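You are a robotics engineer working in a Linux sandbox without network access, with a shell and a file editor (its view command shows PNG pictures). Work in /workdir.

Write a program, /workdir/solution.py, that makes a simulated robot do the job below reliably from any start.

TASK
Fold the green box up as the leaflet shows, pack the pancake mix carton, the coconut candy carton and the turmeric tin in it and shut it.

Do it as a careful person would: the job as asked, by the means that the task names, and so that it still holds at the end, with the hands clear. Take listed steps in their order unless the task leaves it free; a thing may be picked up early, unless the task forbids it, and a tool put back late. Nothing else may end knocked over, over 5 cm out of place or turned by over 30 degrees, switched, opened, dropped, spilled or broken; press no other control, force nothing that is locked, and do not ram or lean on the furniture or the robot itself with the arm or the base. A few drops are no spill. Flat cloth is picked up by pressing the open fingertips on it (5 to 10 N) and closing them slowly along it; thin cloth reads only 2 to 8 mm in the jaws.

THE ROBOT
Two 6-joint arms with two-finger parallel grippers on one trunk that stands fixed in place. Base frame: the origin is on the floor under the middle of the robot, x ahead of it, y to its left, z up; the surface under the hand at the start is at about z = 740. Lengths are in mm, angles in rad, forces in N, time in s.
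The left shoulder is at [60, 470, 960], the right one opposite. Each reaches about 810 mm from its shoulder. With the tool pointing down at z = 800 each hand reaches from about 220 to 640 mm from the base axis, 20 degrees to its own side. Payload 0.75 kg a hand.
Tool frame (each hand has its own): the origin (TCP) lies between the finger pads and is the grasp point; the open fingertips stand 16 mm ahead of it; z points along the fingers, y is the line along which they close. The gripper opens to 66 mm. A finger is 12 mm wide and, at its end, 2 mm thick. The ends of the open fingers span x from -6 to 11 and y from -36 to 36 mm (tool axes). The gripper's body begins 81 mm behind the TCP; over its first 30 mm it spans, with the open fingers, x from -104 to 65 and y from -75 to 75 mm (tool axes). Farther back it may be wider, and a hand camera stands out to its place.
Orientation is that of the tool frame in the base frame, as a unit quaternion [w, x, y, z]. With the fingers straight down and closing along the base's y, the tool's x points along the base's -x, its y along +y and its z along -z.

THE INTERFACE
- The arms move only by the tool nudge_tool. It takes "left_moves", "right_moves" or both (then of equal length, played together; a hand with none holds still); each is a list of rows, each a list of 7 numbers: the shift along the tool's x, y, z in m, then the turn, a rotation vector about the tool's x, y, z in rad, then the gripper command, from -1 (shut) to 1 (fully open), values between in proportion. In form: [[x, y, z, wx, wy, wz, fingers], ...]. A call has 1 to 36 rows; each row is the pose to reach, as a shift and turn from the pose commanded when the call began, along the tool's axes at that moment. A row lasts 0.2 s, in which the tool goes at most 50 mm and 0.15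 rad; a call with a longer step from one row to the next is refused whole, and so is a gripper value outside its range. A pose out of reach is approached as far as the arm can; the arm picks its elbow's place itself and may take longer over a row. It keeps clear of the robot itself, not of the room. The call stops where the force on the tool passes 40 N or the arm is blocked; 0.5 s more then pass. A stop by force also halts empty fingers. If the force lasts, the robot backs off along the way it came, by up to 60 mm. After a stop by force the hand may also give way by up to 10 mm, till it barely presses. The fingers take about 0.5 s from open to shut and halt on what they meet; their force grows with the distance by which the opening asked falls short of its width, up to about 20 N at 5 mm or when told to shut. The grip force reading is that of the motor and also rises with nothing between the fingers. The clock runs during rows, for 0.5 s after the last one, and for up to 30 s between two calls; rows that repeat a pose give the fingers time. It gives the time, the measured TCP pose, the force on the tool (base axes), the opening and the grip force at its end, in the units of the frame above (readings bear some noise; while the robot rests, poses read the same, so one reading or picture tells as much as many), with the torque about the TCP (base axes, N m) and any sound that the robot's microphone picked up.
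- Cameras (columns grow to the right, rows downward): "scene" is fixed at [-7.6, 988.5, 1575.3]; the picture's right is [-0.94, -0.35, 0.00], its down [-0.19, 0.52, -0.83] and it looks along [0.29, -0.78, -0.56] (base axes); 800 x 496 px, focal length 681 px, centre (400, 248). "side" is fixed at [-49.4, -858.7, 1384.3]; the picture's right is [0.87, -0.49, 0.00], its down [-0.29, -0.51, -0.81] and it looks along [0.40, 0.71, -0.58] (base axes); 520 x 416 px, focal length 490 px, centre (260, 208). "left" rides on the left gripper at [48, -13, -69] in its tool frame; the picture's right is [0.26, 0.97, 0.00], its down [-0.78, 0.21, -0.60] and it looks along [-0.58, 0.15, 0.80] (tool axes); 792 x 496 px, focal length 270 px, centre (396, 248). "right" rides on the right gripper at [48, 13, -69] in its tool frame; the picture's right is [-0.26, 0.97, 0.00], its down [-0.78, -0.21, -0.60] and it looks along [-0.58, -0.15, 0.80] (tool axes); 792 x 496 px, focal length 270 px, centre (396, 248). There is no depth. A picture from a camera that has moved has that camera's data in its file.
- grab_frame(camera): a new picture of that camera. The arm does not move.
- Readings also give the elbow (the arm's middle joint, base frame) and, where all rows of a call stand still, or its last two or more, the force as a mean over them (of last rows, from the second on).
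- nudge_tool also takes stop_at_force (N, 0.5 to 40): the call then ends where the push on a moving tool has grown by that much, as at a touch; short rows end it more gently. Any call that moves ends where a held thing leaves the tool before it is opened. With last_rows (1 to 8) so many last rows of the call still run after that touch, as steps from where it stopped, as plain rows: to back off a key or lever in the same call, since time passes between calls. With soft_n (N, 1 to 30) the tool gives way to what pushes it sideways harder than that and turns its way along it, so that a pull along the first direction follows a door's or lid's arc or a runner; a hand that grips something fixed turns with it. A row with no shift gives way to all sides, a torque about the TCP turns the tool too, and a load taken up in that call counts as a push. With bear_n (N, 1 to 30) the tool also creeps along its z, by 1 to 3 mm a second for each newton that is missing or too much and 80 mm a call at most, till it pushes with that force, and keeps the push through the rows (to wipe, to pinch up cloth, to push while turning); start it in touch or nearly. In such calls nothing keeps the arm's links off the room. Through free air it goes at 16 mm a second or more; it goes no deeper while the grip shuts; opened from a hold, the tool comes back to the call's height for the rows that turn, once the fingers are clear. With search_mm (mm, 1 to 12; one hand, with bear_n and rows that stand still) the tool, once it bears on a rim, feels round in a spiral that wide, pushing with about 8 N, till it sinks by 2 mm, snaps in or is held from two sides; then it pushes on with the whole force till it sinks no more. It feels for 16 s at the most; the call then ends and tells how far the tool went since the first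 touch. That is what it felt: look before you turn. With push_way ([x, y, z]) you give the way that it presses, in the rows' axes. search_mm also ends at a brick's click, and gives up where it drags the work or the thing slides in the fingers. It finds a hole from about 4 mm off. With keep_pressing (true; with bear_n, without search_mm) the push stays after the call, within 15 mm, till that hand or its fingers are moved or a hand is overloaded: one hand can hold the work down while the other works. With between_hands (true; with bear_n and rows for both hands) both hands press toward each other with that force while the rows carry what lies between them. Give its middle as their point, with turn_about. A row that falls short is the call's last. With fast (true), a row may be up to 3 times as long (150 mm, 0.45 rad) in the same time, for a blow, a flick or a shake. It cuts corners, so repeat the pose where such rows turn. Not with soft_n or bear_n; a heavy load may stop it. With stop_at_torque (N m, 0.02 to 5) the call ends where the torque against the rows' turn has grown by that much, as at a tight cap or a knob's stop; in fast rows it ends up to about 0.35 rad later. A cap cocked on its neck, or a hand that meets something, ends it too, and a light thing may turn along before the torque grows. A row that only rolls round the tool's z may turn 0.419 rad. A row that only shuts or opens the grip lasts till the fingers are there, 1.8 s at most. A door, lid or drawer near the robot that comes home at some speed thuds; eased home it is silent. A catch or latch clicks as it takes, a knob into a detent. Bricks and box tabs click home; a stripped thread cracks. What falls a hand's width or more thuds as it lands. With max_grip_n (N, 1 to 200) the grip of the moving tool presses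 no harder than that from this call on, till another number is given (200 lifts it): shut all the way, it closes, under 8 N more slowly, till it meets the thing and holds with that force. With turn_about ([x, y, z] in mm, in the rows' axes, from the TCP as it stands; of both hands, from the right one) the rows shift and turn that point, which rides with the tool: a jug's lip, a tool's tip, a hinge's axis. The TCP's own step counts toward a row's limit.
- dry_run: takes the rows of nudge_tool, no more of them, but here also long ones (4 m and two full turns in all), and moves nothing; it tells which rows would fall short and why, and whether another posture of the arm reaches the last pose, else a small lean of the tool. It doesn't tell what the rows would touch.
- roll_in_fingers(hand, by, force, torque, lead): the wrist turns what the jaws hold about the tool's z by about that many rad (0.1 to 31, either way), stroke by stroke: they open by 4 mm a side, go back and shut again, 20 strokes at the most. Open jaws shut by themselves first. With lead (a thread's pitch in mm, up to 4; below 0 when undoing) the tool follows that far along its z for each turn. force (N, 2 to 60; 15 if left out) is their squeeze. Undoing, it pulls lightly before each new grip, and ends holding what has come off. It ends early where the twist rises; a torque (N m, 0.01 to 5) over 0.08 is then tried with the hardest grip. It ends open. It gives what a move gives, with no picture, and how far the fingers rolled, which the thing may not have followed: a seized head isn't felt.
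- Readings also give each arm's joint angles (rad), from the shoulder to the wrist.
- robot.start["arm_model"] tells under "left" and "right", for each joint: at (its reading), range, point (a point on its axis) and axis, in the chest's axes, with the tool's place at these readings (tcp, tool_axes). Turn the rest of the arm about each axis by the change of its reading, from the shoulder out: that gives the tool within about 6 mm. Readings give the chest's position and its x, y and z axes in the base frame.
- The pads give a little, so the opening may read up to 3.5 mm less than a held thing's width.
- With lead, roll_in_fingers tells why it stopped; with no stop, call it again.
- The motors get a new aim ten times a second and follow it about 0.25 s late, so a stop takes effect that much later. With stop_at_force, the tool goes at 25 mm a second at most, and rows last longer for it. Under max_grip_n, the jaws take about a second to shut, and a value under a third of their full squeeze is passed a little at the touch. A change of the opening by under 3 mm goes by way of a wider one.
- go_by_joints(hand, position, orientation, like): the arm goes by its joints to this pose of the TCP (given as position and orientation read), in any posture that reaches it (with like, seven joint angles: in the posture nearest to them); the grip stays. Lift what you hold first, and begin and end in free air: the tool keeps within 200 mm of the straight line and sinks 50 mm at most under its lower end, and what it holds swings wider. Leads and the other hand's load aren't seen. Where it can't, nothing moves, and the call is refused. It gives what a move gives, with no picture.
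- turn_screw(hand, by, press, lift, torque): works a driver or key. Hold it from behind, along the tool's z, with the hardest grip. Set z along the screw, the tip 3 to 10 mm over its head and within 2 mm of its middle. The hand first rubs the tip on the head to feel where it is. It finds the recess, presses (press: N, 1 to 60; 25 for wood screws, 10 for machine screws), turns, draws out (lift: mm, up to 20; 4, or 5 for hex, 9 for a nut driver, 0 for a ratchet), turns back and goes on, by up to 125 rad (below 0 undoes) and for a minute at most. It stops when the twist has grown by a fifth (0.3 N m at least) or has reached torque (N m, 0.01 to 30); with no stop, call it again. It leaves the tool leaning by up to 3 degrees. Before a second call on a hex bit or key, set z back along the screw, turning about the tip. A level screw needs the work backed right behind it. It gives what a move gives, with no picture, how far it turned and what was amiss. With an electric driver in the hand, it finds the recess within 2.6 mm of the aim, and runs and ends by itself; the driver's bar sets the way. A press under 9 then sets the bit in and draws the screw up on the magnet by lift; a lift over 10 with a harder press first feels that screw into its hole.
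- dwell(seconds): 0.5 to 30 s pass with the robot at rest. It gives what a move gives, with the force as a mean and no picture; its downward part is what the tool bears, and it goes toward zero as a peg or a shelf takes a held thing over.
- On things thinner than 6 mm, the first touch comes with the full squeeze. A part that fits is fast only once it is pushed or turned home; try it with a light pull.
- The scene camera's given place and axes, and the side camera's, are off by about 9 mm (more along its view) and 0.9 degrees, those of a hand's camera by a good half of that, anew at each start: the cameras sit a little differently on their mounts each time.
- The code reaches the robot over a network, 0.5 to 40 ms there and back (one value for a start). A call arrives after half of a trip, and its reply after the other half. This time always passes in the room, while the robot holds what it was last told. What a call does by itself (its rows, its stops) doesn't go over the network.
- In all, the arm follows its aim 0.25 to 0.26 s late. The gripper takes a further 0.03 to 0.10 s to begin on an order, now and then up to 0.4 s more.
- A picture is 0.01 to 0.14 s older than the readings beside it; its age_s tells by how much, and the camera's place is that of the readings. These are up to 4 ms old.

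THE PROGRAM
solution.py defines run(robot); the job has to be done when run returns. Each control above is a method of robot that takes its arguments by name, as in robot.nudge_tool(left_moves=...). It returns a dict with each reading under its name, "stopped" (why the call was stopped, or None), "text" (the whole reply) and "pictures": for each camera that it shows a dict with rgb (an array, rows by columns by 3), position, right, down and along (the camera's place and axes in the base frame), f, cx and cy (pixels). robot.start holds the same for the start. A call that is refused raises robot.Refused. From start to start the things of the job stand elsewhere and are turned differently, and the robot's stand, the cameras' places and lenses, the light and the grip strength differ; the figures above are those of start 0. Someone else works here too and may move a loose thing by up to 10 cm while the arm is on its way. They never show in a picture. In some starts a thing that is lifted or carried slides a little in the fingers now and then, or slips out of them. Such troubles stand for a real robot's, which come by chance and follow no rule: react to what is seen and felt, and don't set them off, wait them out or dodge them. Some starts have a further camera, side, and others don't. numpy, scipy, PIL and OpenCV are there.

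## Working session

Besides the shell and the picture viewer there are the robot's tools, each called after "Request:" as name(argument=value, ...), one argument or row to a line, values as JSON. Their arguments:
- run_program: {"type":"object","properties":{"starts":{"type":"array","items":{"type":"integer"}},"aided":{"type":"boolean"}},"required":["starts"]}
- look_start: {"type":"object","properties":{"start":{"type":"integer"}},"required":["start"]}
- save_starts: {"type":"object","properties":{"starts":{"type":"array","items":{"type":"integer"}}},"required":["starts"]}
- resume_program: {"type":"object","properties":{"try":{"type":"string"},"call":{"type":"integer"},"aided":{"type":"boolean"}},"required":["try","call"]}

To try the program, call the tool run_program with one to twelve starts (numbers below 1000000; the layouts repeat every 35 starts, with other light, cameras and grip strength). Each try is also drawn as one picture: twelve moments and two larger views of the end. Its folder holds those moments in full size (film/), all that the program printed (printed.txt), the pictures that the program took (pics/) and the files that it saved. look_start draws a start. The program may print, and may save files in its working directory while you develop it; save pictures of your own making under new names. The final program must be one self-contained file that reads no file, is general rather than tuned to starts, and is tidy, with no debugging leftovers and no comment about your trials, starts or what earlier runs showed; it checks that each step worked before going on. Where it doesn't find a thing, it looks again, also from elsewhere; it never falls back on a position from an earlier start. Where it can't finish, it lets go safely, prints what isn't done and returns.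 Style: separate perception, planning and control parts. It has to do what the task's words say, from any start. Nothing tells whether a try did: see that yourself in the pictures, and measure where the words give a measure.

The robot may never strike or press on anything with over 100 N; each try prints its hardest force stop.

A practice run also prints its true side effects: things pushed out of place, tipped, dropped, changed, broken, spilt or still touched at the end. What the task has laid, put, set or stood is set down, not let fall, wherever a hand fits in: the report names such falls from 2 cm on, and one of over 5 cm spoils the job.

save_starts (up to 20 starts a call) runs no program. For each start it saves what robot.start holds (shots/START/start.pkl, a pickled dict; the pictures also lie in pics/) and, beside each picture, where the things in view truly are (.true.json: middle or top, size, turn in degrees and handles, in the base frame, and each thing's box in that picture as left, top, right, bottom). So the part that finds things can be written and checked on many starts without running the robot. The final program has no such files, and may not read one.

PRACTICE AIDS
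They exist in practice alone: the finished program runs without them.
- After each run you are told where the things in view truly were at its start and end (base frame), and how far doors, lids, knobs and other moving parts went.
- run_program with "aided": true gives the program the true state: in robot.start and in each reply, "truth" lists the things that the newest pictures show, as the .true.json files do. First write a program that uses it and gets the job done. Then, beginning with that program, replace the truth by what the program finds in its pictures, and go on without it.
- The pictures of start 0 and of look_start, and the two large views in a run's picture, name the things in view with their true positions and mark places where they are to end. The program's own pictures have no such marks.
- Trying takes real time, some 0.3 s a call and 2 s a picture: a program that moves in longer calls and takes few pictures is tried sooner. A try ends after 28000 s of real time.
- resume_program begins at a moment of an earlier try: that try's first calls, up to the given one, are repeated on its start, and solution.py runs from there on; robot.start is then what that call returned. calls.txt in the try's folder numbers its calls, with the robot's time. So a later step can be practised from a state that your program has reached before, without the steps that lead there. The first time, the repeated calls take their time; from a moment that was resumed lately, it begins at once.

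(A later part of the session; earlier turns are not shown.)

```bash
cd /workdir; cat runs/069_start12/log.txt | cut -c1-260 | tail -70
```

```text
resumed at 1008.70_386.7_-383.0.pkl off 0.50
  plan raising the lid 5.1
  plan raising the lid 0.0
  plan holding the box 3.8
== lid 10 -1 0 -1 [ 35. -25.  27.] [-0.16 -0.62 -0.77]
  misfit 0.006
  SEE k1  [-0.5 -1.4] -0.1 lid 6:+1
pinched w1.7 [0, 4, 53, 98, 100] [388.  33.] -180 {'left': [[-118.0, 26.0], [-118.0, 26.0]], 'right': [[243.0, 23.0], [244.0, 22.0]]} [[-3.0, 16.0], [-1.0, 2.0]]
lifted w1.7 [59, 22, 36, 98, 100] [387.  30.] -180 {'left': [[-119.0, 26.0], [-119.0, 26.0]], 'right': [[44.0, 242.0], [45.0, 243.0]]} [[-0.0, 15.0], [4.0, -8.0]]
  misfit 0.016
  SEE k2 BAD [-1.5 -2.5] 0.6 back 23:-12 lid 15:+14 ~flap 48:+10
rest [23, 15, 48, 98, 100] [388.  31.] -180 {'left': [[-119.0, 26.0], [-119.0, 26.0]], 'right': [[159.0, 223.0], [199.0, 223.0]]} [[-0.0, 16.0], [1.0, -2.0]]
pushed [41, 37, 48, 98, 100] [388.  31.] -180 {'left': [[-119.0, 26.0], [-119.0, 26.0]], 'right': [[78.0, 197.0], [78.0, 197.0]]} [[-0.0, 17.0], [2.0, -0.0]]
pushed [46, 43, 48, 98, 100] [388.  31.] -180 {'left': [[-119.0, 26.0], [-119.0, 26.0]], 'right': [[41.0, 149.0], [63.0, 128.0]]} [[1.0, 17.0], [1.0, 0.0]]
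pushed [50, 59, 48, 98, 100] [388.  31.] -180 {'left': [[-119.0, 26.0], [-119.0, 26.0]], 'right': [[13.0, 109.0], [59.0, 62.0]]} [[0.0, 16.0], [3.0, 2.0]]
pushed [59, 64, 48, 103, 104] [391.  34.] -178 {'left': [[-119.0, 25.0], [-119.0, 25.0]], 'right': [[-6.0, 99.0], [39.0, 50.0]]} [[-3.0, 18.0], [15.0, 19.0]]
leaning [70, 58, 48, 109, 109] [391.  35.] -178 {'left': [[-118.0, 26.0], [-118.0, 26.0]], 'right': [[-22.0, 103.0], [24.0, 57.0]]} [[-2.0, 18.0], [7.0, 1.0]]
left [70, 57, 48, 102, 103] [389.  41.] -178 {'left': [[-246.0, 90.0], [-246.0, 90.0]], 'right': [[-21.0, 105.0], [26.0, 58.0]]} [[1.0, -1.0], [4.0, -0.0]]
braced [65, 58, 48, 98, 100] [390.  91.] -180 {'left': [[-196.0, 90.0], [-196.0, 90.0]], 'right': [[8.0, 74.0], [47.0, 39.0]]} [[1.0, -2.0], [3.0, 3.0]]
  misfit 0.026
  SEE k3 BAD [-3.6 16.6] -0.3 ~back 65:+25 lid 58:-23 flap 48:+1
  plan tucking the flap in 0.0
tuck [59, 62, 100, 98, 100] [392.  98.] 179 {'left': [[-155.0, 185.0], [-105.0, 171.0]], 'right': [[13.0, 73.0], [53.0, 38.0]]} [[3.0, 2.0], [2.0, 1.0]]
tuck [59, 62, 79, 98, 100] [392.  98.] 179 {'left': [[-182.0, 134.0], [-130.0, 137.0]], 'right': [[13.0, 73.0], [53.0, 38.0]]} [[3.0, -0.0], [2.0, 2.0]]
tuck [59, 61, 60, 98, 100] [392.  98.] 179 {'left': [[-188.0, 102.0], [-140.0, 116.0]], 'right': [[13.0, 73.0], [53.0, 38.0]]} [[2.0, 0.0], [2.0, 3.0]]
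tuck [59, 61, 60, 98, 100] [392.  99.] 179 {'left': [[-174.0, 90.0], [-137.0, 113.0]], 'right': [[14.0, 73.0], [54.0, 38.0]]} [[1.0, 1.0], [3.0, 3.0]]
tuck [59, 61, 60, 98, 100] [392.  99.] 179 {'left': [[-157.0, 90.0], [-133.0, 116.0]], 'right': [[14.0, 73.0], [53.0, 38.0]]} [[1.0, 2.0], [3.0, 3.0]]
tuck [59, 61, 60, 98, 100] [392.  99.] 179 {'left': [[-159.0, 69.0], [-137.0, 99.0]], 'right': [[14.0, 73.0], [53.0, 37.0]]} [[1.0, 0.0], [3.0, 2.0]]
tuck [59, 61, 60, 98, 100] [392.  99.] 179 {'left': [[-165.0, 64.0], [-144.0, 84.0]], 'right': [[14.0, 72.0], [53.0, 37.0]]} [[0.0, -1.0], [2.0, 2.0]]
shut [59, 61, 60, 98, 100] [392.  99.] 179 {'left': [[-222.0, 70.0], [-157.0, 79.0]], 'right': [[14.0, 72.0], [53.0, 37.0]]} [[-2.0, 0.0], [1.0, 2.0]]
shut [59, 61, 60, 98, 100] [392.  99.] 179 {'left': [[-222.0, 56.0], [-157.0, 65.0]], 'right': [[14.0, 72.0], [53.0, 37.0]]} [[1.0, 2.0], [2.0, 2.0]]
shut [59, 61, 60, 98, 100] [392.  99.] 179 {'left': [[-225.0, 37.0], [-159.0, 45.0]], 'right': [[14.0, 72.0], [53.0, 37.0]]} [[0.0, 2.0], [2.0, 3.0]]
shut [59, 61, 60, 98, 100] [392.  99.] 179 {'left': [[-229.0, 30.0], [-163.0, 38.0]], 'right': [[14.0, 72.0], [53.0, 37.0]]} [[0.0, 1.0], [1.0, 2.0]]
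end [55, 38, 59, 98, 100] [392. 114.] 179 {'left': [[-209.0, 90.0], [-144.0, 99.0]], 'right': [[29.0, 117.0], [69.0, 82.0]]} [[0.0, -2.0], [0.0, -3.0]]
  misfit 0.015
  SEE k4 BAD [ 0.7 -0.6] -0.4 back 30:-10 lid 24:+11 ~flap 59:+31
STATE t1102 [392. 114.] 179 {'front': 90, 'top': 90, 'inner': 89, 'back': 30, 'lid': 24, 'flap': 90, 'ns': 89, 'nbe': 90, 'nw': 98, 'fs': 89, 'fbe': 89, 'fw': 100}
END t1102 front=90 top=90 inner=89 back=30 lid=24 flap=59 ns=91 nbe=90 nw=98 fs=91 fbe=89 fw=100
```

View /workdir/runs/069_start12/film.png

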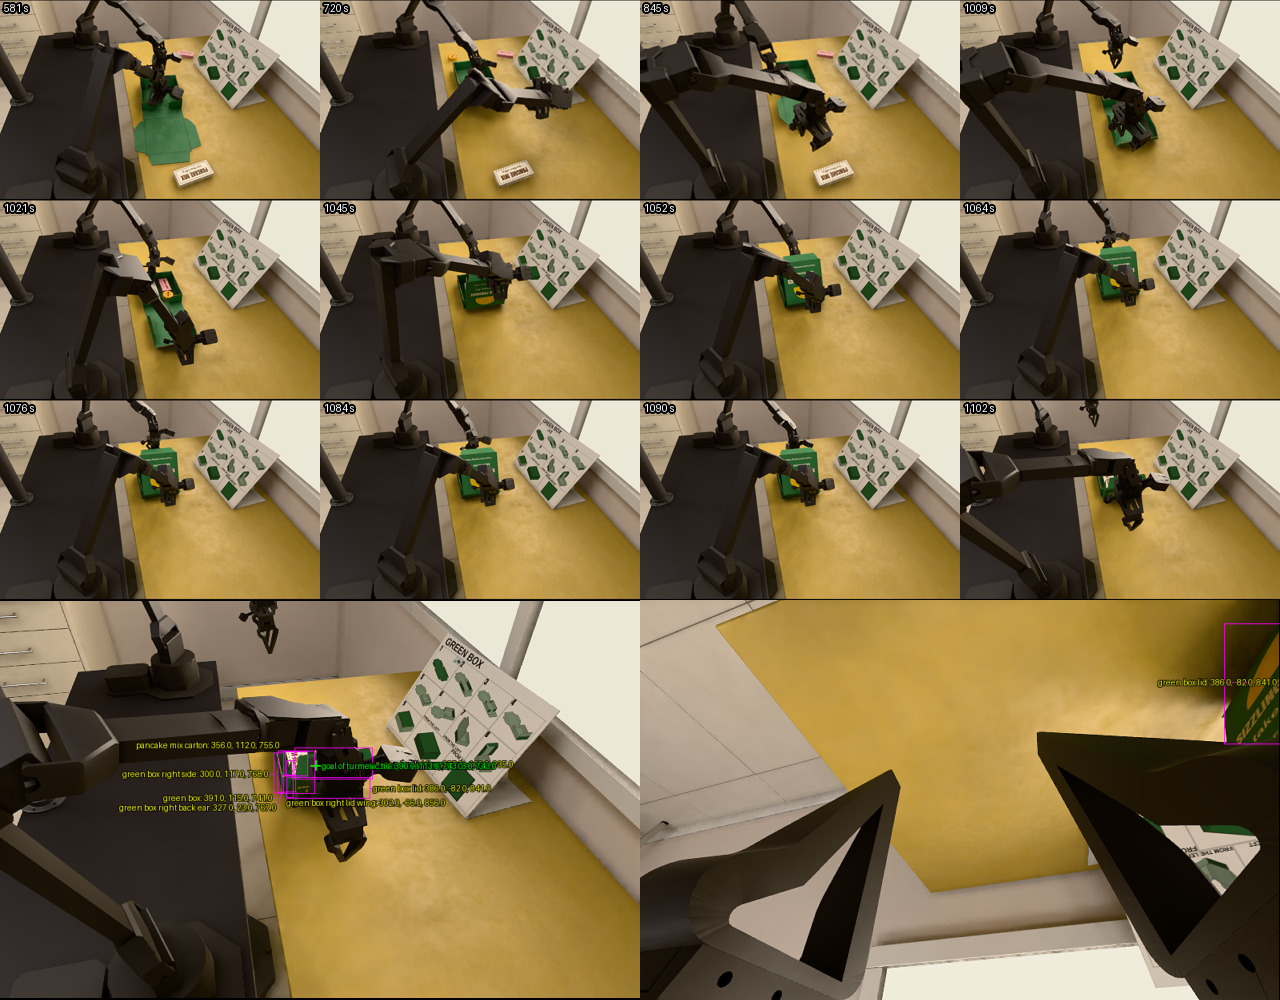

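```bash
cd /workdir; cat src/c_planning.py | sed -n 1,330p
```

```text
# =====================================================================================
# PLANNING
# =====================================================================================

OPEN, AJAR = 66.0, 24.0
SCOOP, RAMP = -11.0, -32.0
EAR_GRIPPED, EAR_LEVER, EAR_FOLDED, PRECREASED = -12.0, 28.0, 80.0, 22.0
LEVER_STEPS = ((0.5, 1.5), (1.5, 4), (3, 8), (5, 14), (7, 22), (10, 32), (13, 42), (18, 49), (24, 52), (30, 52), (36, 52))
LID_SET, LID_LIFTED, LID_LEANING, LID_HELD, BRACE_LEAD = 80.0, 75.0, 126.0, 148.0, 15.0
PLATFORM_X, PLATFORM_Z = 173.0, 837.0
ROW_TURNS = np.array([0.07, 0.07, 0.08, 0.12, 0.12, 0.13])


class Way:
    """A way point: the tool's true pose, the opening, and the force that a point of the tool exerts."""

    def __init__(self, T, grip=None, push=(0, 0, 0), at=TIP):
        self.T, self.grip, self.push, self.at = T, grip, np.array(push, float), np.array(at, float)

    def shifted(self, shift, push=(0, 0, 0)):
        return Way(pose(shift) @ self.T, self.grip, push, self.at)


class Stance:
    """A hand that works in the plane across a crease, with its fingers closing in that plane.

    Places are given outward from the crease and upward. A tilt turns the hand in the sense of the
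    fold; the lean along the crease and the side that the camera is on stay fixed.
    """

    INNER, MIDDLE, OUTER = -1, 0, 1

    def __init__(self, box, name, along, lean, flip):
        panel = PANELS[name]
        axes = np.array([panel.outward, -panel.axis, Z]).T
        self.frame = box.frames()[panel.parent] @ pose(panel.pivot - along * panel.axis, axes)
        self.name, self.along, self.lean, self.flip = name, along, lean, flip
        rim = np.vstack([PANELS[n].edge_points for n in family(name)]) - panel.pivot
        self.length = (rim @ panel.outward)[np.abs(rim @ panel.axis + along) < 4].max()
        self.rotation = turn(X * rad(lean)) @ np.array([flip * Y, flip * X, -Z]).T
        self.corner = TIP[0] - TIP_HALF * np.sign(np.round(self.rotation[2, 0], 2))

    def on(self, box):
        """The same stance where the box now lies."""
        return Stance(box, self.name, self.along, self.lean, self.flip)

    @property
    def ear(self):
        """The nearer ear of the side that is worked on."""
        return self.name.replace("side", "back ear" if self.along * PANELS[self.name].axis[1] < 0 else "front ear")

    def edge(self, degrees):
        """Where the underside of the panel's free edge is."""
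        return polar(self.length, degrees, CARD / 2)

    def tip(self, finger, width):
        return np.array([self.corner, self.flip * finger * width / 2, 16.0])

    def way(self, finger, out, up, tilt, width=OPEN, push=(0, 0)):
        R, tip = turn(-Y * rad(tilt)) @ self.rotation, self.tip(finger, width)
        return Way(self.frame @ pose((out, 0, up) - R @ tip, R), width, self.frame[:3, [0, 2]] @ push, tip)

    def place(self, T, finger, width=OPEN):
        """Where a fingertip is, outward and upward, for a tool pose."""
        return apply(inverse(self.frame) @ T, self.tip(finger, width))[[0, 2]]

    def across(self, force):
        return force @ self.frame[:3, [0, 2]]


def polar(radius, degrees, under=0.0):
    """A point of a panel folded by so many degrees, this far under its middle plane."""
    a = rad(degrees)
    return np.array([radius * np.cos(a) + under * np.sin(a), radius * np.sin(a) - under * np.cos(a)])


FINGER_BALLS = np.array([(4, 2, 11, 5), (3.5, 5, 0, 9), (4, 9, -15, 14), (-6, 13, -32, 15), (12, 13, -32, 15),
                         (-12, 14, -54, 17), (17, 14, -54, 17)], float)
BODY_BALLS = np.array([(0, y, -89, 24) for y in (-55, -27, 0, 27, 55)] + [
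    (48, -13, -80, 20), (48, 13, -80, 20), (-80, 0, -105, 31), (-45, 0, -118, 27),
    (0, 0, -125, 42), (0, 0, -165, 40), (0, 0, -200, 44)], float)
TIP_BALLS = 6
BODY_CORNERS = np.array([*product((-20, 20), (-75, -38, 0, 38, 75), (-75, -103)), *product((60,), (-25, 25), (-70, -90)),
                         *product((-104, -60), (-22, 22), (-81, -130)), *product((-40, 40), (-40, 40), (-165, -220))], float)


def hand_balls(T, width):
    """Balls (x, y, z, radius) that cover a hand, from the fingertips back."""
    fingers = np.stack([(FINGER_BALLS + (0, width / 2, 0, 0)) * (1, s, 1, 1) for s in (1, -1)], axis=1)
    balls = np.vstack([fingers.reshape(-1, 4), BODY_BALLS])
    return np.c_[apply(T, balls[:, :3]), balls[:, 3]]


def arm_balls(arm, q, width):
    elbow, wrist, _, T = arm.links(q)
    forearm = wrist + np.linspace(0.15, 1, 6)[:, None] * (elbow - wrist)
    return np.vstack([hand_balls(T, width), np.c_[forearm, np.full(6, 42.0)]])


def card_balls(box, names):
    """Small balls that cover some panels."""
    frames, points = box.frames(), [np.zeros((0, 3))]
    for name in names:
        rim = PANELS[name].edge_points[::2]
        points += [apply(frames[name], rim + share * (rim.mean(axis=0) - rim) + Z * CARD / 2) for share in (0, 0.5)]
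    points = np.vstack(points)
    return np.c_[points, np.full(len(points), 2.0)]


def gap(a, b):
    """The least distance between two sets of balls."""
    if not len(a) or not len(b):
        return np.inf
    return (cdist(a[:, :3], b[:, :3]) - a[:, 3:] - b[:, 3]).min()


def room_gap(T):
    """The least distance of a hand, beyond its fingers, from the table and the robot's platform."""
    corners = apply(T, BODY_CORNERS)
    outside = np.hypot(np.maximum(corners[:, 0] - PLATFORM_X, 0), np.maximum(corners[:, 2] - PLATFORM_Z, 0))
    tip = apply(T, (0, 0, 16))
    return min(corners[:, 2].min() - TABLE_Z - 8, 3 * outside.min() - 12, max(tip[0] - PLATFORM_X - 35, tip[2] - PLATFORM_Z))


def sweep(arm, ways):
    """How awkward some way points are for an arm, and the balls that it sweeps; None if out of reach."""
    cost, q, balls = 0.0, None, []
    for way in ways:
        q, before = arm.joints(way.T, q), q
        if q is None or before is not None and np.abs(q - before).max() > 2:
            return None
        span = np.linalg.norm(arm.links(q)[1] - arm.shoulder)
        margin = np.minimum(q - arm.limits[:, 0], arm.limits[:, 1] - q).min()
        cost = max(cost, (max(span - 555, 0) / 18) ** 2 + max(0.4 - q[4], 0) * 12 + max(0.3 - margin, 0) * 12)
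        balls.append(arm_balls(arm, q, OPEN if way.grip is None else way.grip))
    return cost + 2 * tightness(min(room_gap(way.T) for way in ways), 14), np.array(balls)


def tightness(distance, wanted):
    return (max(wanted - distance, 0) / 6) ** 2


def rank(arm, options, avoid=(), count=1):
    """The options (cost, way points, anything) that suit the arm best and keep clear, with cost and swept balls.

    avoid lists balls, the distance wanted from them and whether the fingertips may touch them.
    """
    best = []
    for cost, ways, option in sorted(options, key=lambda o: o[0]):
        limit = best[-1][0] if len(best) == count else 40.0
        if cost >= limit:
            break
        swept = sweep(arm, ways)
        if swept and cost + swept[0] < limit:
            cost, balls = cost + swept[0], swept[1]
            for obstacle, wanted, touching in avoid:
                if cost < limit:
                    cost += tightness(gap(balls[:, TIP_BALLS * touching:].reshape(-1, 4), obstacle), wanted)
            if cost < limit:
                best = sorted(best + [(cost, option, balls.reshape(-1, 4))], key=lambda o: o[0])[:count]
    return best


def best_of(plans, what):
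    """Of plans (cost, ...), the cheapest, without its cost."""
    if not plans:
        raise Failed(f"no arm posture was found for {what}")
    plan = min(plans, key=lambda p: p[0])
    print("  plan", what, round(plan[0], 1))  # DEBUG
    return plan[1:]


def looking_pose(side, x, y, z, ahead, inward, roll):
    """A hand's pose for a picture: its fingers lean ahead and inward, and its camera is rolled inward."""
    along = unit((ahead, -inward * side, -1))
    toward = np.array([-np.cos(roll), np.sin(roll) * side, 0])
    toward = unit(toward - along * (toward @ along))
    return pose((x, y * side, z), np.array([toward, np.cross(along, toward), along]).T)


HIGH_LOOKS = [(380, 300, 980, 0.6, 0.0, 0.0), (330, 360, 980, 0.12, 0.0, 0.0)]
INNER_LOOKS = [(330, 40, 860, 0.3, 0.5, 1.2), (440, 50, 825, 0.5, 0.5, 2.2), (310, 20, 825, 0.1, 0.7, -0.4),
               (400, 70, 815, 0.2, 0.3, -1.3)]
OUTER_LOOKS = [(400, 300, 835, 0.0, 0.1, 1.5), (440, 310, 815, 0.4, -0.1, 1.9), (350, 280, 820, -0.1, 0.7, 1.2),
               (320, 290, 880, 0.3, 0.6, 0.5)]


def plan_route(arm, start, end, width, obstacles):
    """Joint angles that lead from start to end around some balls, and the least distance on the way."""
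    def distance(q):
        balls = arm_balls(arm, q, width)
        return min(gap(balls, obstacles), room_gap(arm.tool(q)) + 10, (balls[:, 2] - balls[:, 3]).min() - TABLE_Z - 12)

    def aside(q, rise, back):
        T = arm.tool(q)
        return arm.joints(pose(rise * Z + back * unit((arm.shoulder - T[:3, 3]) * (1, 1, 0))) @ T, q)

    wanted = min(28.0, distance(start) - 1, distance(end) - 1)
    best = (-np.inf, None)
    for rise, back in sorted(product((0, 45, 90, 150, 220), (0, 50, 110, 190)), key=sum):
        corners = [start, aside(start, rise, back), aside(end, rise, back), end]
        corners = [q for q in corners if q is not None]
        path = [a + (b - a) * share for a, b in zip(corners, corners[1:]) if np.abs(b - a).max() > 1e-4
                for share in np.linspace(0, 1, int(np.abs((b - a) / ROW_TURNS).max()) + 2)[1:]] or [end]
        least = min(map(distance, path))
        if least >= wanted:
            return path, np.inf
        best = max(best, (least, path), key=lambda b: b[0])
    return best[::-1]


def leaning(arm, point, tilt, heading=0.0, spin=0.0):
    """A tool orientation that leans toward the arm's shoulder, or by heading degrees beside it."""
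    toward = turn(Z * rad(heading)) @ unit((arm.shoulder - point) * (1, 1, 0))
    upright = np.array([toward, np.cross(-Z, toward), -Z]).T
    return turn(np.cross(Z, toward) * rad(tilt)) @ upright @ turn(Z * rad(spin))


def fingertips(point, R, width=0.0):
    """The way point that sets the lowest corner of the fingertips on a point."""
    corners = TIP + np.array([(x, y, 0) for x in (-TIP_HALF, 0, TIP_HALF) for y in (-width / 2 - 1, 0, width / 2 + 1)])
    heights = corners @ R[2]
    tip = corners[heights < heights.min() + 0.3].mean(axis=0)
    return Way(pose(point - R @ tip, R), width, at=tip)


def pin_options(arm, spots, shift=(0, 0, 0)):
    """Ways in which the shut fingertips may press on one of the spots (cost, point), and drag it by a shift."""
    options = []
    for (cost, point), tilt, heading, spin in product(spots, (10, 20, 30, 40, 48), (-50, -25, 0, 25, 50), (0, 90, -90)):
        way = fingertips(point, leaning(arm, point, tilt, heading, spin))
        ways = [way, way.shifted(shift)] if np.any(shift) else [way]
        options.append((cost + (tilt / 30) ** 2 + abs(heading) / 60 + abs(spin) / 200, ways, way))
    return options


def standing_balls(box, without=()):
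    """Balls on the panels that do not lie flat."""
    return card_balls(box, [n for n, T in box.frames().items() if T[2, 2] < 0.985 and n not in without])


def plan_glance(arm, box, stance, obstacles):
    """A way point from which the hand's camera sees a panel's free edge slantwise, or None."""
    stance = Stance(Box(box.place), stance.name, stance.along, stance.lean, stance.flip)
    out, _, up = apply(inverse(stance.frame), card_balls(box, family(stance.name))[:, :3]).max(axis=0)
    options = [((105 - abs(aside)) / 12 + rise / 50, [way], way) for aside, rise in product((-105, -85, -65, 65, 85, 105), (45, 70))
               for way in [stance.way(stance.MIDDLE, out + aside, up + rise, 0)]]
    best = rank(arm, options, [(obstacles, 30, 0)])
    return best[0][1] if best and best[0][0] < 12 else None


def holding_way(stance, angle, up, inward=0.0):
    """The outer finger, told to shut, bears on the edge of a panel at some degrees, with its tip so high."""
    way = stance.way(stance.OUTER, stance.edge(angle)[0] + 5 - inward, up, SCOOP, push=polar(-2, angle))
    return Way(way.T, 0.0, way.push, way.at)


def edge_way(stance, angle, radius, above, width):
    """The same hold on a panel's edge, but with the hand turning along with the panel."""
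    way = stance.way(stance.OUTER, *polar(radius, angle, -above), SCOOP + angle, width, polar(-2, angle))
    return Way(way.T, 0.0, way.push, way.at)


def bending_ways(stance, angles):
    """The outer fingertip lies under the lid's end, at some angles."""
    return [stance.way(stance.OUTER, *polar(stance.length - 24, a, 9 - a / 14), RAMP + a / 4) for a in angles]


def levering_ways(stance, low, steps):
    """The outer finger, told to shut, carries an ear up by its outer edge, and then the side by that ear.

    Each step gives the side's and the ear's degrees.
    """
    ways = []
    for side, ear in steps:
        along, above = polar(EAR_LEVER, ear)
        out, up = polar(stance.length, side, -above)
        shift = stance.frame[:3, 1] * np.sign(stance.along) * (along - EAR_LEVER)
        way = stance.way(stance.OUTER, out + 1 - side / 8, up + low, SCOOP).shifted(shift, -2 * stance.frame[:3, 0])
        ways.append(Way(way.T, 0.0, way.push, way.at))
    return ways


def over_ways(stance, angles):
    """The outer fingertip pushes a raised panel over through some angles."""
    return [stance.way(stance.OUTER, *polar(stance.length - 10, a, CARD / 2), SCOOP / 2, AJAR, polar(5, a + 90))
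            for a in angles]


def sweeping_ways(stance, rolls):
    """The outer fingertip holds a side upright while the wrist rolls by some degrees, so that the other finger sweeps the ear outward."""
    R = stance.way(stance.OUTER, 0, 0, 0).T[:3, :3]
    inward, endward = -stance.frame[:3, 0], stance.frame[:3, 1] * np.sign(stance.along)
    sense, tip = np.sign(np.cross(inward, endward) @ R[:, 2]), TIP + Y * stance.flip * 24
    ways = []
    for roll in rolls:
        rolled = R @ turn(Z * sense * rad(roll))
        point = apply(stance.frame, (5 + 6 * np.sin(rad(roll)), 0, stance.length - 12))
        ways.append(Way(pose(point - rolled @ tip, rolled), 48.0, 4 * inward, tip))
    return ways


def ear_stance(box, stance):
    """Of a stance near one end of a side, the like one at that end's ear."""
    return Stance(box, stance.name, np.sign(stance.along) * (EAR_HINGE + EAR_LEVER), stance.lean, stance.flip)


def plan_fold(arms, box, name, final, obstacles):
    """Which hand folds a panel over, its stance, and how the other holds the panel's parent down."""
    standing = standing_balls(box, family(name))
    moving = np.vstack([card_balls(box.folded({name: rad(a)}), family(name)) for a in np.linspace(45, final, 4)])
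    plans, eared = [], "side" in name
    for worker in HANDS:
        options = []
        for along, lean, flip in product((-76, 76) if eared else (-35, 0, 35), range(-40, 41, 10), (1, -1)):
            if eared and along * lean > 0:
                continue
            stance = Stance(box, name, along, lean, flip)
            ways = [stance.way(stance.OUTER, stance.length + 8, up, SCOOP) for up in (-CARD / 2, 60)]
            ways += over_ways(stance, (90, final))
            if eared:
                ways = levering_ways(ear_stance(box, stance), 0, LEVER_STEPS[::10]) + ways + sweeping_ways(stance, (45, 90))
            options.append(((lean / 18) ** 2 + abs(along) / 150, ways, stance))
        for cost, stance, swept in rank(arms[worker], options, [(standing, 8, 0), (obstacles, 15, 0)], 8):
            line = 14 * np.sign(stance.along) * eared
            spots = [((v / 12) ** 2 + (out + 70) ** 2 / 700, apply(stance.frame, (out, line + v, CARD / 2)))
                     for out in (-75, -90, -105, -120) for v in (-15, 0, 15) if not eared or v * line <= 0]
            avoid = [(swept, 24, 0), (moving, 10, 0), (standing, 10, 0), (obstacles, 15, 0)]
            for more, pin, _ in rank(arms[other(worker)], pin_options(arms[other(worker)], spots), avoid):
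```

```bash
cd /workdir; cat src/c_planning.py | sed -n 331,620p
```

```text
                plans.append((cost + more, worker, stance, pin))
    return best_of(plans, "the " + name)


def plan_pin(arm, box, spots, avoid):
    """How a hand best presses on one of some spots of the flat blank, the first of them for choice."""
    spots = [(k / 2, apply(box.place, (x, y, CARD))) for k, (x, y) in enumerate(spots)]
    return best_of(rank(arm, pin_options(arm, spots), avoid), "holding the box")[0]


def plan_precrease(arms, box, name, obstacles):
    """The right hand's stance at the lid's end of the blank, to fold the lid up."""
    options = [(abs(lean) / 15 + abs(along) / 40, [holding_way(stance, 0, 0), edge_way(stance, 23, stance.length + 14, 0, OPEN)]
                + bending_ways(stance, (0, 40, LID_SET)), stance)
               for along, lean, flip in product((0, -40, 40), range(-30, 31, 10), (1, -1))
               for stance in [Stance(box, name, along, lean, flip)]]
    return best_of(rank(arms["right"], options, [(obstacles, 8, 0)]), "lifting the lid")


def pinching_ways(box, name, lean, flip, angles, width=0.0):
    """The fingers pinch a wing or the flap of the raised lid from the lid's end, while it and the lid stand at some angles."""
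    side = PANELS[name].outward[0]
    along = turn(Z * rad(-lean * (side or 1))) @ -Y
    R = np.array([np.cross(flip * Z, along), flip * Z, along]).T
    grasp = np.array([107 * side, 295 if side else FLAP_HINGE + 16, CARD / 2])
    return [Way(box.folded({name: rad(a), "lid": rad(lid)}).frames()[name] @ pose(grasp - R @ TIP, R), width) for a, lid in angles]


def plan_pinch(arms, box, name, angles, obstacles):
    """The right hand's hold on a wing or the flap, to turn it through some angles."""
    options = [(abs(lean - 15 * (name != "flap")) / 10, pinching_ways(box, name, lean, flip, angles), (lean, flip))
               for lean, flip in product((0, 20, -20) if name == "flap" else (8, 15, 22), (1, -1))]
    return best_of(rank(arms["right"], options, [(obstacles, 12, 0)]), "the " + name)[0]


def ear_ways(box, name, lean, flip, angles, width=0.0):
    """The fingers hold an ear from above, leaning toward its crease, while it stands at some angles.

    The wrist cannot roll all the way with it, so they stand askew of an ear that points far outward.
    """
    panel, ways = PANELS[name], []
    upward = np.sign(panel.pivot[0]) * X
    along = -np.cos(rad(lean)) * upward + np.sin(rad(lean)) * panel.outward
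    R = np.array([np.cross(flip * Z, along), flip * Z, along]).T
    grasp = panel.pivot + 45 * panel.outward + 4 * upward
    for a in angles:
        side = np.interp(a, (angles[0], angles[0] + 40), (min(box.angles[panel.parent], rad(93)), rad(90)))
        frame = box.folded({name: rad(a), panel.parent: side}).frames()[name]
        askew = turn(panel.axis * rad(max(EAR_GRIPPED - a, 0))) @ R
        ways.append(Way(frame @ pose(grasp - askew @ TIP, askew), width))
    return ways


def plan_ears(arms, box, end, obstacles):
    """For the two ears at one end: the hand that folds them, its hold on each, and the other hand's on the floor."""
    worker, toward = ("left", 1) if end == "front" else ("right", -1)
    holds, swept = {}, []
    for name in (f"{side} {end} ear" for side in ("near", "far")):
        angles = np.linspace(np.degrees(box.angles[name]), 160, 8)
        options = [(abs(lean - 6) / 10, ear_ways(box, name, lean, flip, angles), (lean, flip))
                   for lean, flip in product((-6, 0, 6, 12, 18), (1, -1))]
        holds[name], balls = best_of(rank(arms[worker], options, [(obstacles, 15, 0)]), "the " + name)
        swept.append(balls)
    spots = [((y / 70) ** 2, apply(box.place, (0, toward * y, CARD))) for y in (20, 45, 70, 120)]
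    avoid = [(np.vstack(swept), 25, 0), (standing_balls(box), 10, 0), (obstacles, 15, 0)]
    pin = best_of(rank(arms[other(worker)], pin_options(arms[other(worker)], spots), avoid), "holding the box")[0]
    return worker, holds, pin


def wall_point(front, curl, radius):
    """A point on the inner wall's outer face, with the front wall and the two creases above it at some degrees."""
    return (polar(-TOP_HINGE - HALF_DEPTH, front) + polar(TOP_HINGE - INNER_HINGE, front + min(0.85 * curl, 90))
            + polar(radius, front + curl, CARD / 2))


def rolling_ways(stance, front, curl):
    """From under the inner wall's edge, one fingertip rolls it over while the other brings the front wall up."""
    def astride(a, b, radius):
        return spanning(stance, wall_point(a, b, 31), polar(radius, a, CARD / 2))

    if curl > 80:
        first = astride(front, curl, 34)
        ways = [Way(first.T, min(first.grip + 20, OPEN)), first]
    else:
        edge = wall_point(front, curl, 51)
        low = max(edge[1] - 19, 5)
        ways = [stance.way(stance.INNER, edge[0] + out, low, -45, 0.0) for out in (10, (low - edge[1]) / 3)]
        ways += [stance.way(stance.INNER, *wall_point(a, b, 31), -45, width)
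                 for a, b, width in ((10, 62, 10), (25, 75, 36), (42, 85, 44), (60, 90, 44)) if a > front + 5]
    return ways + [astride(max(a, front), max(b, curl), radius)
                   for a, b, radius in ((78, 98, 36), (90, 110, 30), (90, 135, 27), (90, 160, 24), (90, 180, 22))]


def plan_front(arms, box, obstacles):
    """The left hand's stance at the front wall, and the right hand's hold on the floor."""
    standing, options = standing_balls(box, family("front")), []
    for lean, flip in product(range(-30, 31, 10), (1, -1)):
        stance = Stance(box, "front", 0, lean, flip)
        ways = [stance.way(stance.OUTER, 118, 0, SCOOP)] + rolling_ways(stance, 0, 40)
        options.append((abs(lean) / 15, ways, stance))
    stance, swept = best_of(rank(arms["left"], options, [(standing, 5, 0), (obstacles, 15, 0)]), "the front wall")
    spots = [((y / 70) ** 2, apply(box.place, (0, y, CARD))) for y in (0, 20, 45, 70)]
    avoid = [(swept, 20, 0), (standing, 10, 0), (obstacles, 15, 0)]
    return stance, best_of(rank(arms["right"], pin_options(arms["right"], spots), avoid), "holding the box")[0]


def good_balls(name, place):
    good = GOODS[name]
    grid = [(x, y, good.size[2] / 2) for x in np.linspace(-1, 1, 6) * (good.size[0] / 2 - 10)
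            for y in np.linspace(-1, 1, 3) * (good.size[1] / 2 - 10)]
    return np.c_[apply(place, grid), np.full(len(grid), 14.0)]


def grasp_in_good(name, spin, lean):
    """The tool's pose in a good's frame: across its width, leaning along its length."""
    R = turn(Z * rad(spin)) @ turn(Y * rad(lean)) @ np.diag([-1.0, 1, -1])
    return pose(Z * (4 + 5 * abs(np.sin(rad(lean)))) - R @ TIP, R)


def plan_carry(arms, name, place, berth, obstacles, walls):
    """The hand that carries a good to a berth, its hold on it, and how the good then lies; or None."""
    good, plans = GOODS[name], []
    for hand in HANDS:
        options = []
        for spin, lean, half in product(range(0, 360, 15 if good.round else 180), (0, 12, -12, 24, -24, 35, -35), (0, 180)):
            hold = grasp_in_good(name, spin, lean)
            end = berth @ pose(rotation=turn(Z * rad(half - spin)))
            ways = [Way(pose(Z * up) @ place @ hold, OPEN) for up in (0, 60)]
            ends = [Way(pose(Z * up) @ end @ hold, good.size[1] + 6) for up in (65, 0)]
            between = [Way(blend(ways[1].T, ends[0].T, share), good.size[1]) for share in (0.33, 0.67)]
            cost = (lean / 20) ** 2 + apart(ways[1].T, ends[0].T)[1] / 3
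            options.append((cost, ways + between + ends, (hand, hold, end)))
        plans += [(cost, *option) for cost, option, _ in rank(arms[hand], options, [(obstacles, 8, 0), (walls, 0, 0)])]
    return best_of(plans, "carrying the " + name) if plans else None


def plan_fetch(arms, name, place, obstacles):
    """The hand that slides a good some way toward the robot by its top, its way point there, and the shift."""
    plans, top = [], apply(place, (0, 0, GOODS[name].size[2]))
    for hand, heading in product(HANDS, (0, 30, -30)):
        shift = 65 * turn(Z * rad(heading)) @ unit((arms[hand].shoulder - top) * (1, 1, 0))
        if gap(np.vstack([good_balls(name, pose(share * shift) @ place) for share in (0.5, 1)]), obstacles) > 15:
            options = pin_options(arms[hand], [(abs(heading) / 20, top)], shift)
            plans += [(cost, hand, way, shift) for cost, way, _ in rank(arms[hand], options, [(obstacles, 10, 0)])]
    return best_of(plans, "reaching the " + name)


def carrying_height(start, end, balls):
    """How far above the table a good has to travel, to pass over what stands between two places."""
    track = np.linspace(start[:2, 3], end[:2, 3], 15)
    near = cdist(balls[:, :2], track).min(axis=1) < 85
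    return (balls[near, 2] + balls[near, 3] - TABLE_Z).max(initial=5) + 14


def leaflet_balls(leaflet):
    """Balls just behind the face of the leaflet, which leans back from its foot."""
    up = unit((193, 0, 265))
    points = [s * up + y * Y + 22 * np.cross(Y, up) for s in range(5, 330, 28) for y in range(-196, 197, 28)]
    return np.c_[apply(leaflet, points), np.full(len(points), 24.0)]


def clear_of_leaflet(box, place, leaflet, margin):
    """The place, drawn toward the robot as far as it takes to keep the box some way off the leaflet."""
    card = card_balls(Box(place, box.angles), PANELS)[:, :3]
    x, y, z = apply(inverse(leaflet), card).T
    excess = (x - 0.73 * z + margin)[np.abs(y) < 210 + margin]
    return pose(-X * max(excess.max(initial=0), 0)) @ place


def in_the_box(name, place, box):
    return np.abs(apply(inverse(box.place) @ place, GOODS[name].foot)[:, :2]).max() < HALF_WIDTH + 2


def in_the_way(name, place, box, target):
    """Whether a good lies where the blank slides on its way to the target, or where the hands work around it."""
    balls = good_balls(name, place)
    x, y = np.abs(apply(inverse(target), balls[:, :3])[:, 0]), apply(inverse(target), balls[:, :3])[:, 1]
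    crowding = (x < 195) & (y > -270) & (y < 405) | (x < 100) & (y > -385) & (y < 0)
    slid = [card_balls(Box(blend(box.place, target, share)), PANELS) for share in np.linspace(0.25, 1, 4)]
    return crowding.any() or gap(balls, np.vstack(slid)) < 3


def free_spot(name, place, box, target, table, table_edge, obstacles):
    """The nearest place out of the way where a good finds room on the table."""
    side, half = np.sign(place[1, 3]), GOODS[name].size[:2] / 2 + 18
    spots = [on_table(x, side * y, 0) for x in range(260, 601, 20) for y in range(400, 581, 20) if x > table_edge + half[0]]
    blank = card_balls(box, PANELS)
    for spot in sorted(spots, key=lambda spot: apart(spot, place)[0]):
        under = table[np.all(np.abs(GRID - spot[:2, 3]) < half, axis=2)]
        balls = good_balls(name, spot)
        if under.mean() > 0.97 and gap(balls, obstacles) > 40 and gap(balls, blank) > 12 \
                and not in_the_way(name, spot, box, target):
            return spot
    raise Failed(f"there is no room to set the {name} aside")


def plan_drag(arms, box, place, table_edge, obstacles):
    """Where each hand presses on the blank's middle line to slide it to a place: the spots and the way points."""
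    avoid, plans = [(obstacles, 15, 0), (standing_balls(box), 10, 0)], {}
    for hand, choices in (("left", (-140, -70, 0)), ("right", (120, 200, 290, 60, 10))):
        found = []
        for k, y in enumerate(choices):
            start, end = (apply(T, (0, y, CARD)) for T in (box.place, place))
            if min(start[0], end[0]) > table_edge + 12 and not (found and found[-1][0] < k):
                found += [(cost + k, y, way) for cost, way, _ in rank(arms[hand], pin_options(arms[hand], [(0, start)], end - start), avoid)]
        plans[hand] = best_of(found, "sliding the blank")
    return plans


def wall_hold(box, depth, width, across=False):
    """The upright left hand at the middle of the double front wall, with its fingertips so far below the top."""
    R = np.array([-Y, -X, -Z] if across else [X, -Y, -Z]).T
    return Way(box.place @ pose((0, -93.2 + 2.5 * across, WALL + CARD - depth) - R @ TIP, R), width)


def lid_point(angle, radius, under=CARD / 2):
    """A point on the lid's outer face, with the back wall and then the lid folded by so many degrees in all."""
    return polar(WALL, min(angle, 90)) + polar(radius, angle, under)


def flap_point(angle, flap, radius, under=CARD / 2):
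    return lid_point(angle, FLAP_HINGE - LID_HINGE, 0) + polar(radius, angle + flap, under)


def spanning(stance, inner, outer, push=(0, 0)):
    """The way point that sets the two fingertips on two points."""
    span = outer - inner
    return stance.way(stance.INNER, *inner, np.degrees(np.arctan2(span[1], span[0])), np.linalg.norm(span), push)


def lifting_ways(stance, flap, angles, width=0.0):
    """The fingers hold the flap and carry the lid up through some angles."""
    return [stance.way(stance.MIDDLE, *(flap_point(a, flap - a / 5, 24, 0) - polar(a / 30, a)),
                       a + flap - a / 5 - 90, width) for a in angles]


def pushing_ways(stance, first):
    """A fingertip pushes the lid up from behind: by its corner, then ever lower, so that the back wall comes upright first.

    The wings pass over the ears only with that wall upright.
    """
    ways = [stance.way(stance.INNER, *(lid_point(a, FLAP_HINGE - LID_HINGE, 3.5) - polar(25, 72)), -45, 0.0, polar(2, a + 90))
            for a in np.linspace(min(first, 65), 70, 6)]
    return ways + [stance.way(stance.INNER, out, up, -45, width, polar(force, 195))
                   for out, up, width, force in ((40, 150, 30.0, 2), (14, 108, OPEN, 3), (-7, 79, OPEN, 6))]


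def leaning_way(stance):
    """The same fingertip, slid up the lid, holds it leaning over the box."""
    return stance.way(stance.INNER, *lid_point(LID_LEANING, 50), -45, OPEN, polar(4, LID_LEANING + 80))


def bracing_way(stance):
    """One fingertip holds the lid well down and the other backs the wall, which shoves the box a little."""
    lead = (BRACE_LEAD, 0)
    return spanning(stance, lid_point(LID_HELD, 46) - lead, np.array([CARD / 2, 43]) - lead, (-3, -5))


def tucking_ways(stance):
    """One fingertip holds the lid down while the other folds the flap in and leads it behind the front wall."""
    return [spanning(stance, flap_point(a, flap, radius), lid_point(a, 160), (push, 0)) for a, flap, radius, push in (
        (135, 50, 33, 0), (150, 55, 33, 0), (158, 62, 33, 0), (159, 85, 33, 3), (159, 108, 33, 7),
        (166, 108, 32, 7), (171, 106, 22, 7))]


def plan_lid(arms, box, obstacles):
    """The right hand's stances for lifting and for pushing the lid, and the left hand's hold on the box meanwhile."""
    flap, stances, swept = np.degrees(box.angles["flap"]), [], []
    for path in (lambda s: lifting_ways(s, flap, (0, 40, LID_LIFTED)),
                 lambda s: pushing_ways(s, 25)[::2] + [leaning_way(s), bracing_way(s)]):
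        options = [(abs(lean) / 20, path(stance), stance) for lean, flip in product(range(-30, 31, 10), (1, -1))
                   for stance in [Stance(box, "back", 0, lean, flip)]]
        stance, balls = best_of(rank(arms["right"], options, [(obstacles, 15, 0)]), "raising the lid")
        stances.append(stance)
    lid = np.vstack([card_balls(box.folded({"back": rad(90), "lid": rad(a)}), family("lid")) for a in (0, 20, 40)])
    avoid = [(lid, 20, 0), (standing_balls(box, family("back")), 5, 0), (obstacles, 15, 0)]
    return *stances, plan_carton_pin(arms, box, avoid)


def plan_carton_pin(arms, box, avoid):
    """How the left hand holds the packed box down by the carton in it."""
    carton = GOODS["pancake mix carton"]
    spots = [((x / 50) ** 2, apply(box.place @ carton.berth, (x, 0, carton.size[2]))) for x in (-45, -25, 0)]
    return best_of(rank(arms["left"], pin_options(arms["left"], spots), avoid), "holding the box")[0]


def plan_tuck(arms, box, obstacles):
    options = [(abs(lean) / 15, tucking_ways(stance), stance) for lean, flip in product(range(-30, 31, 10), (1, -1))
               for stance in [Stance(box, "back", 0, lean, flip)]]
    return best_of(rank(arms["left"], options, [(obstacles, 15, 0)]), "tucking the flap in")[0]
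```

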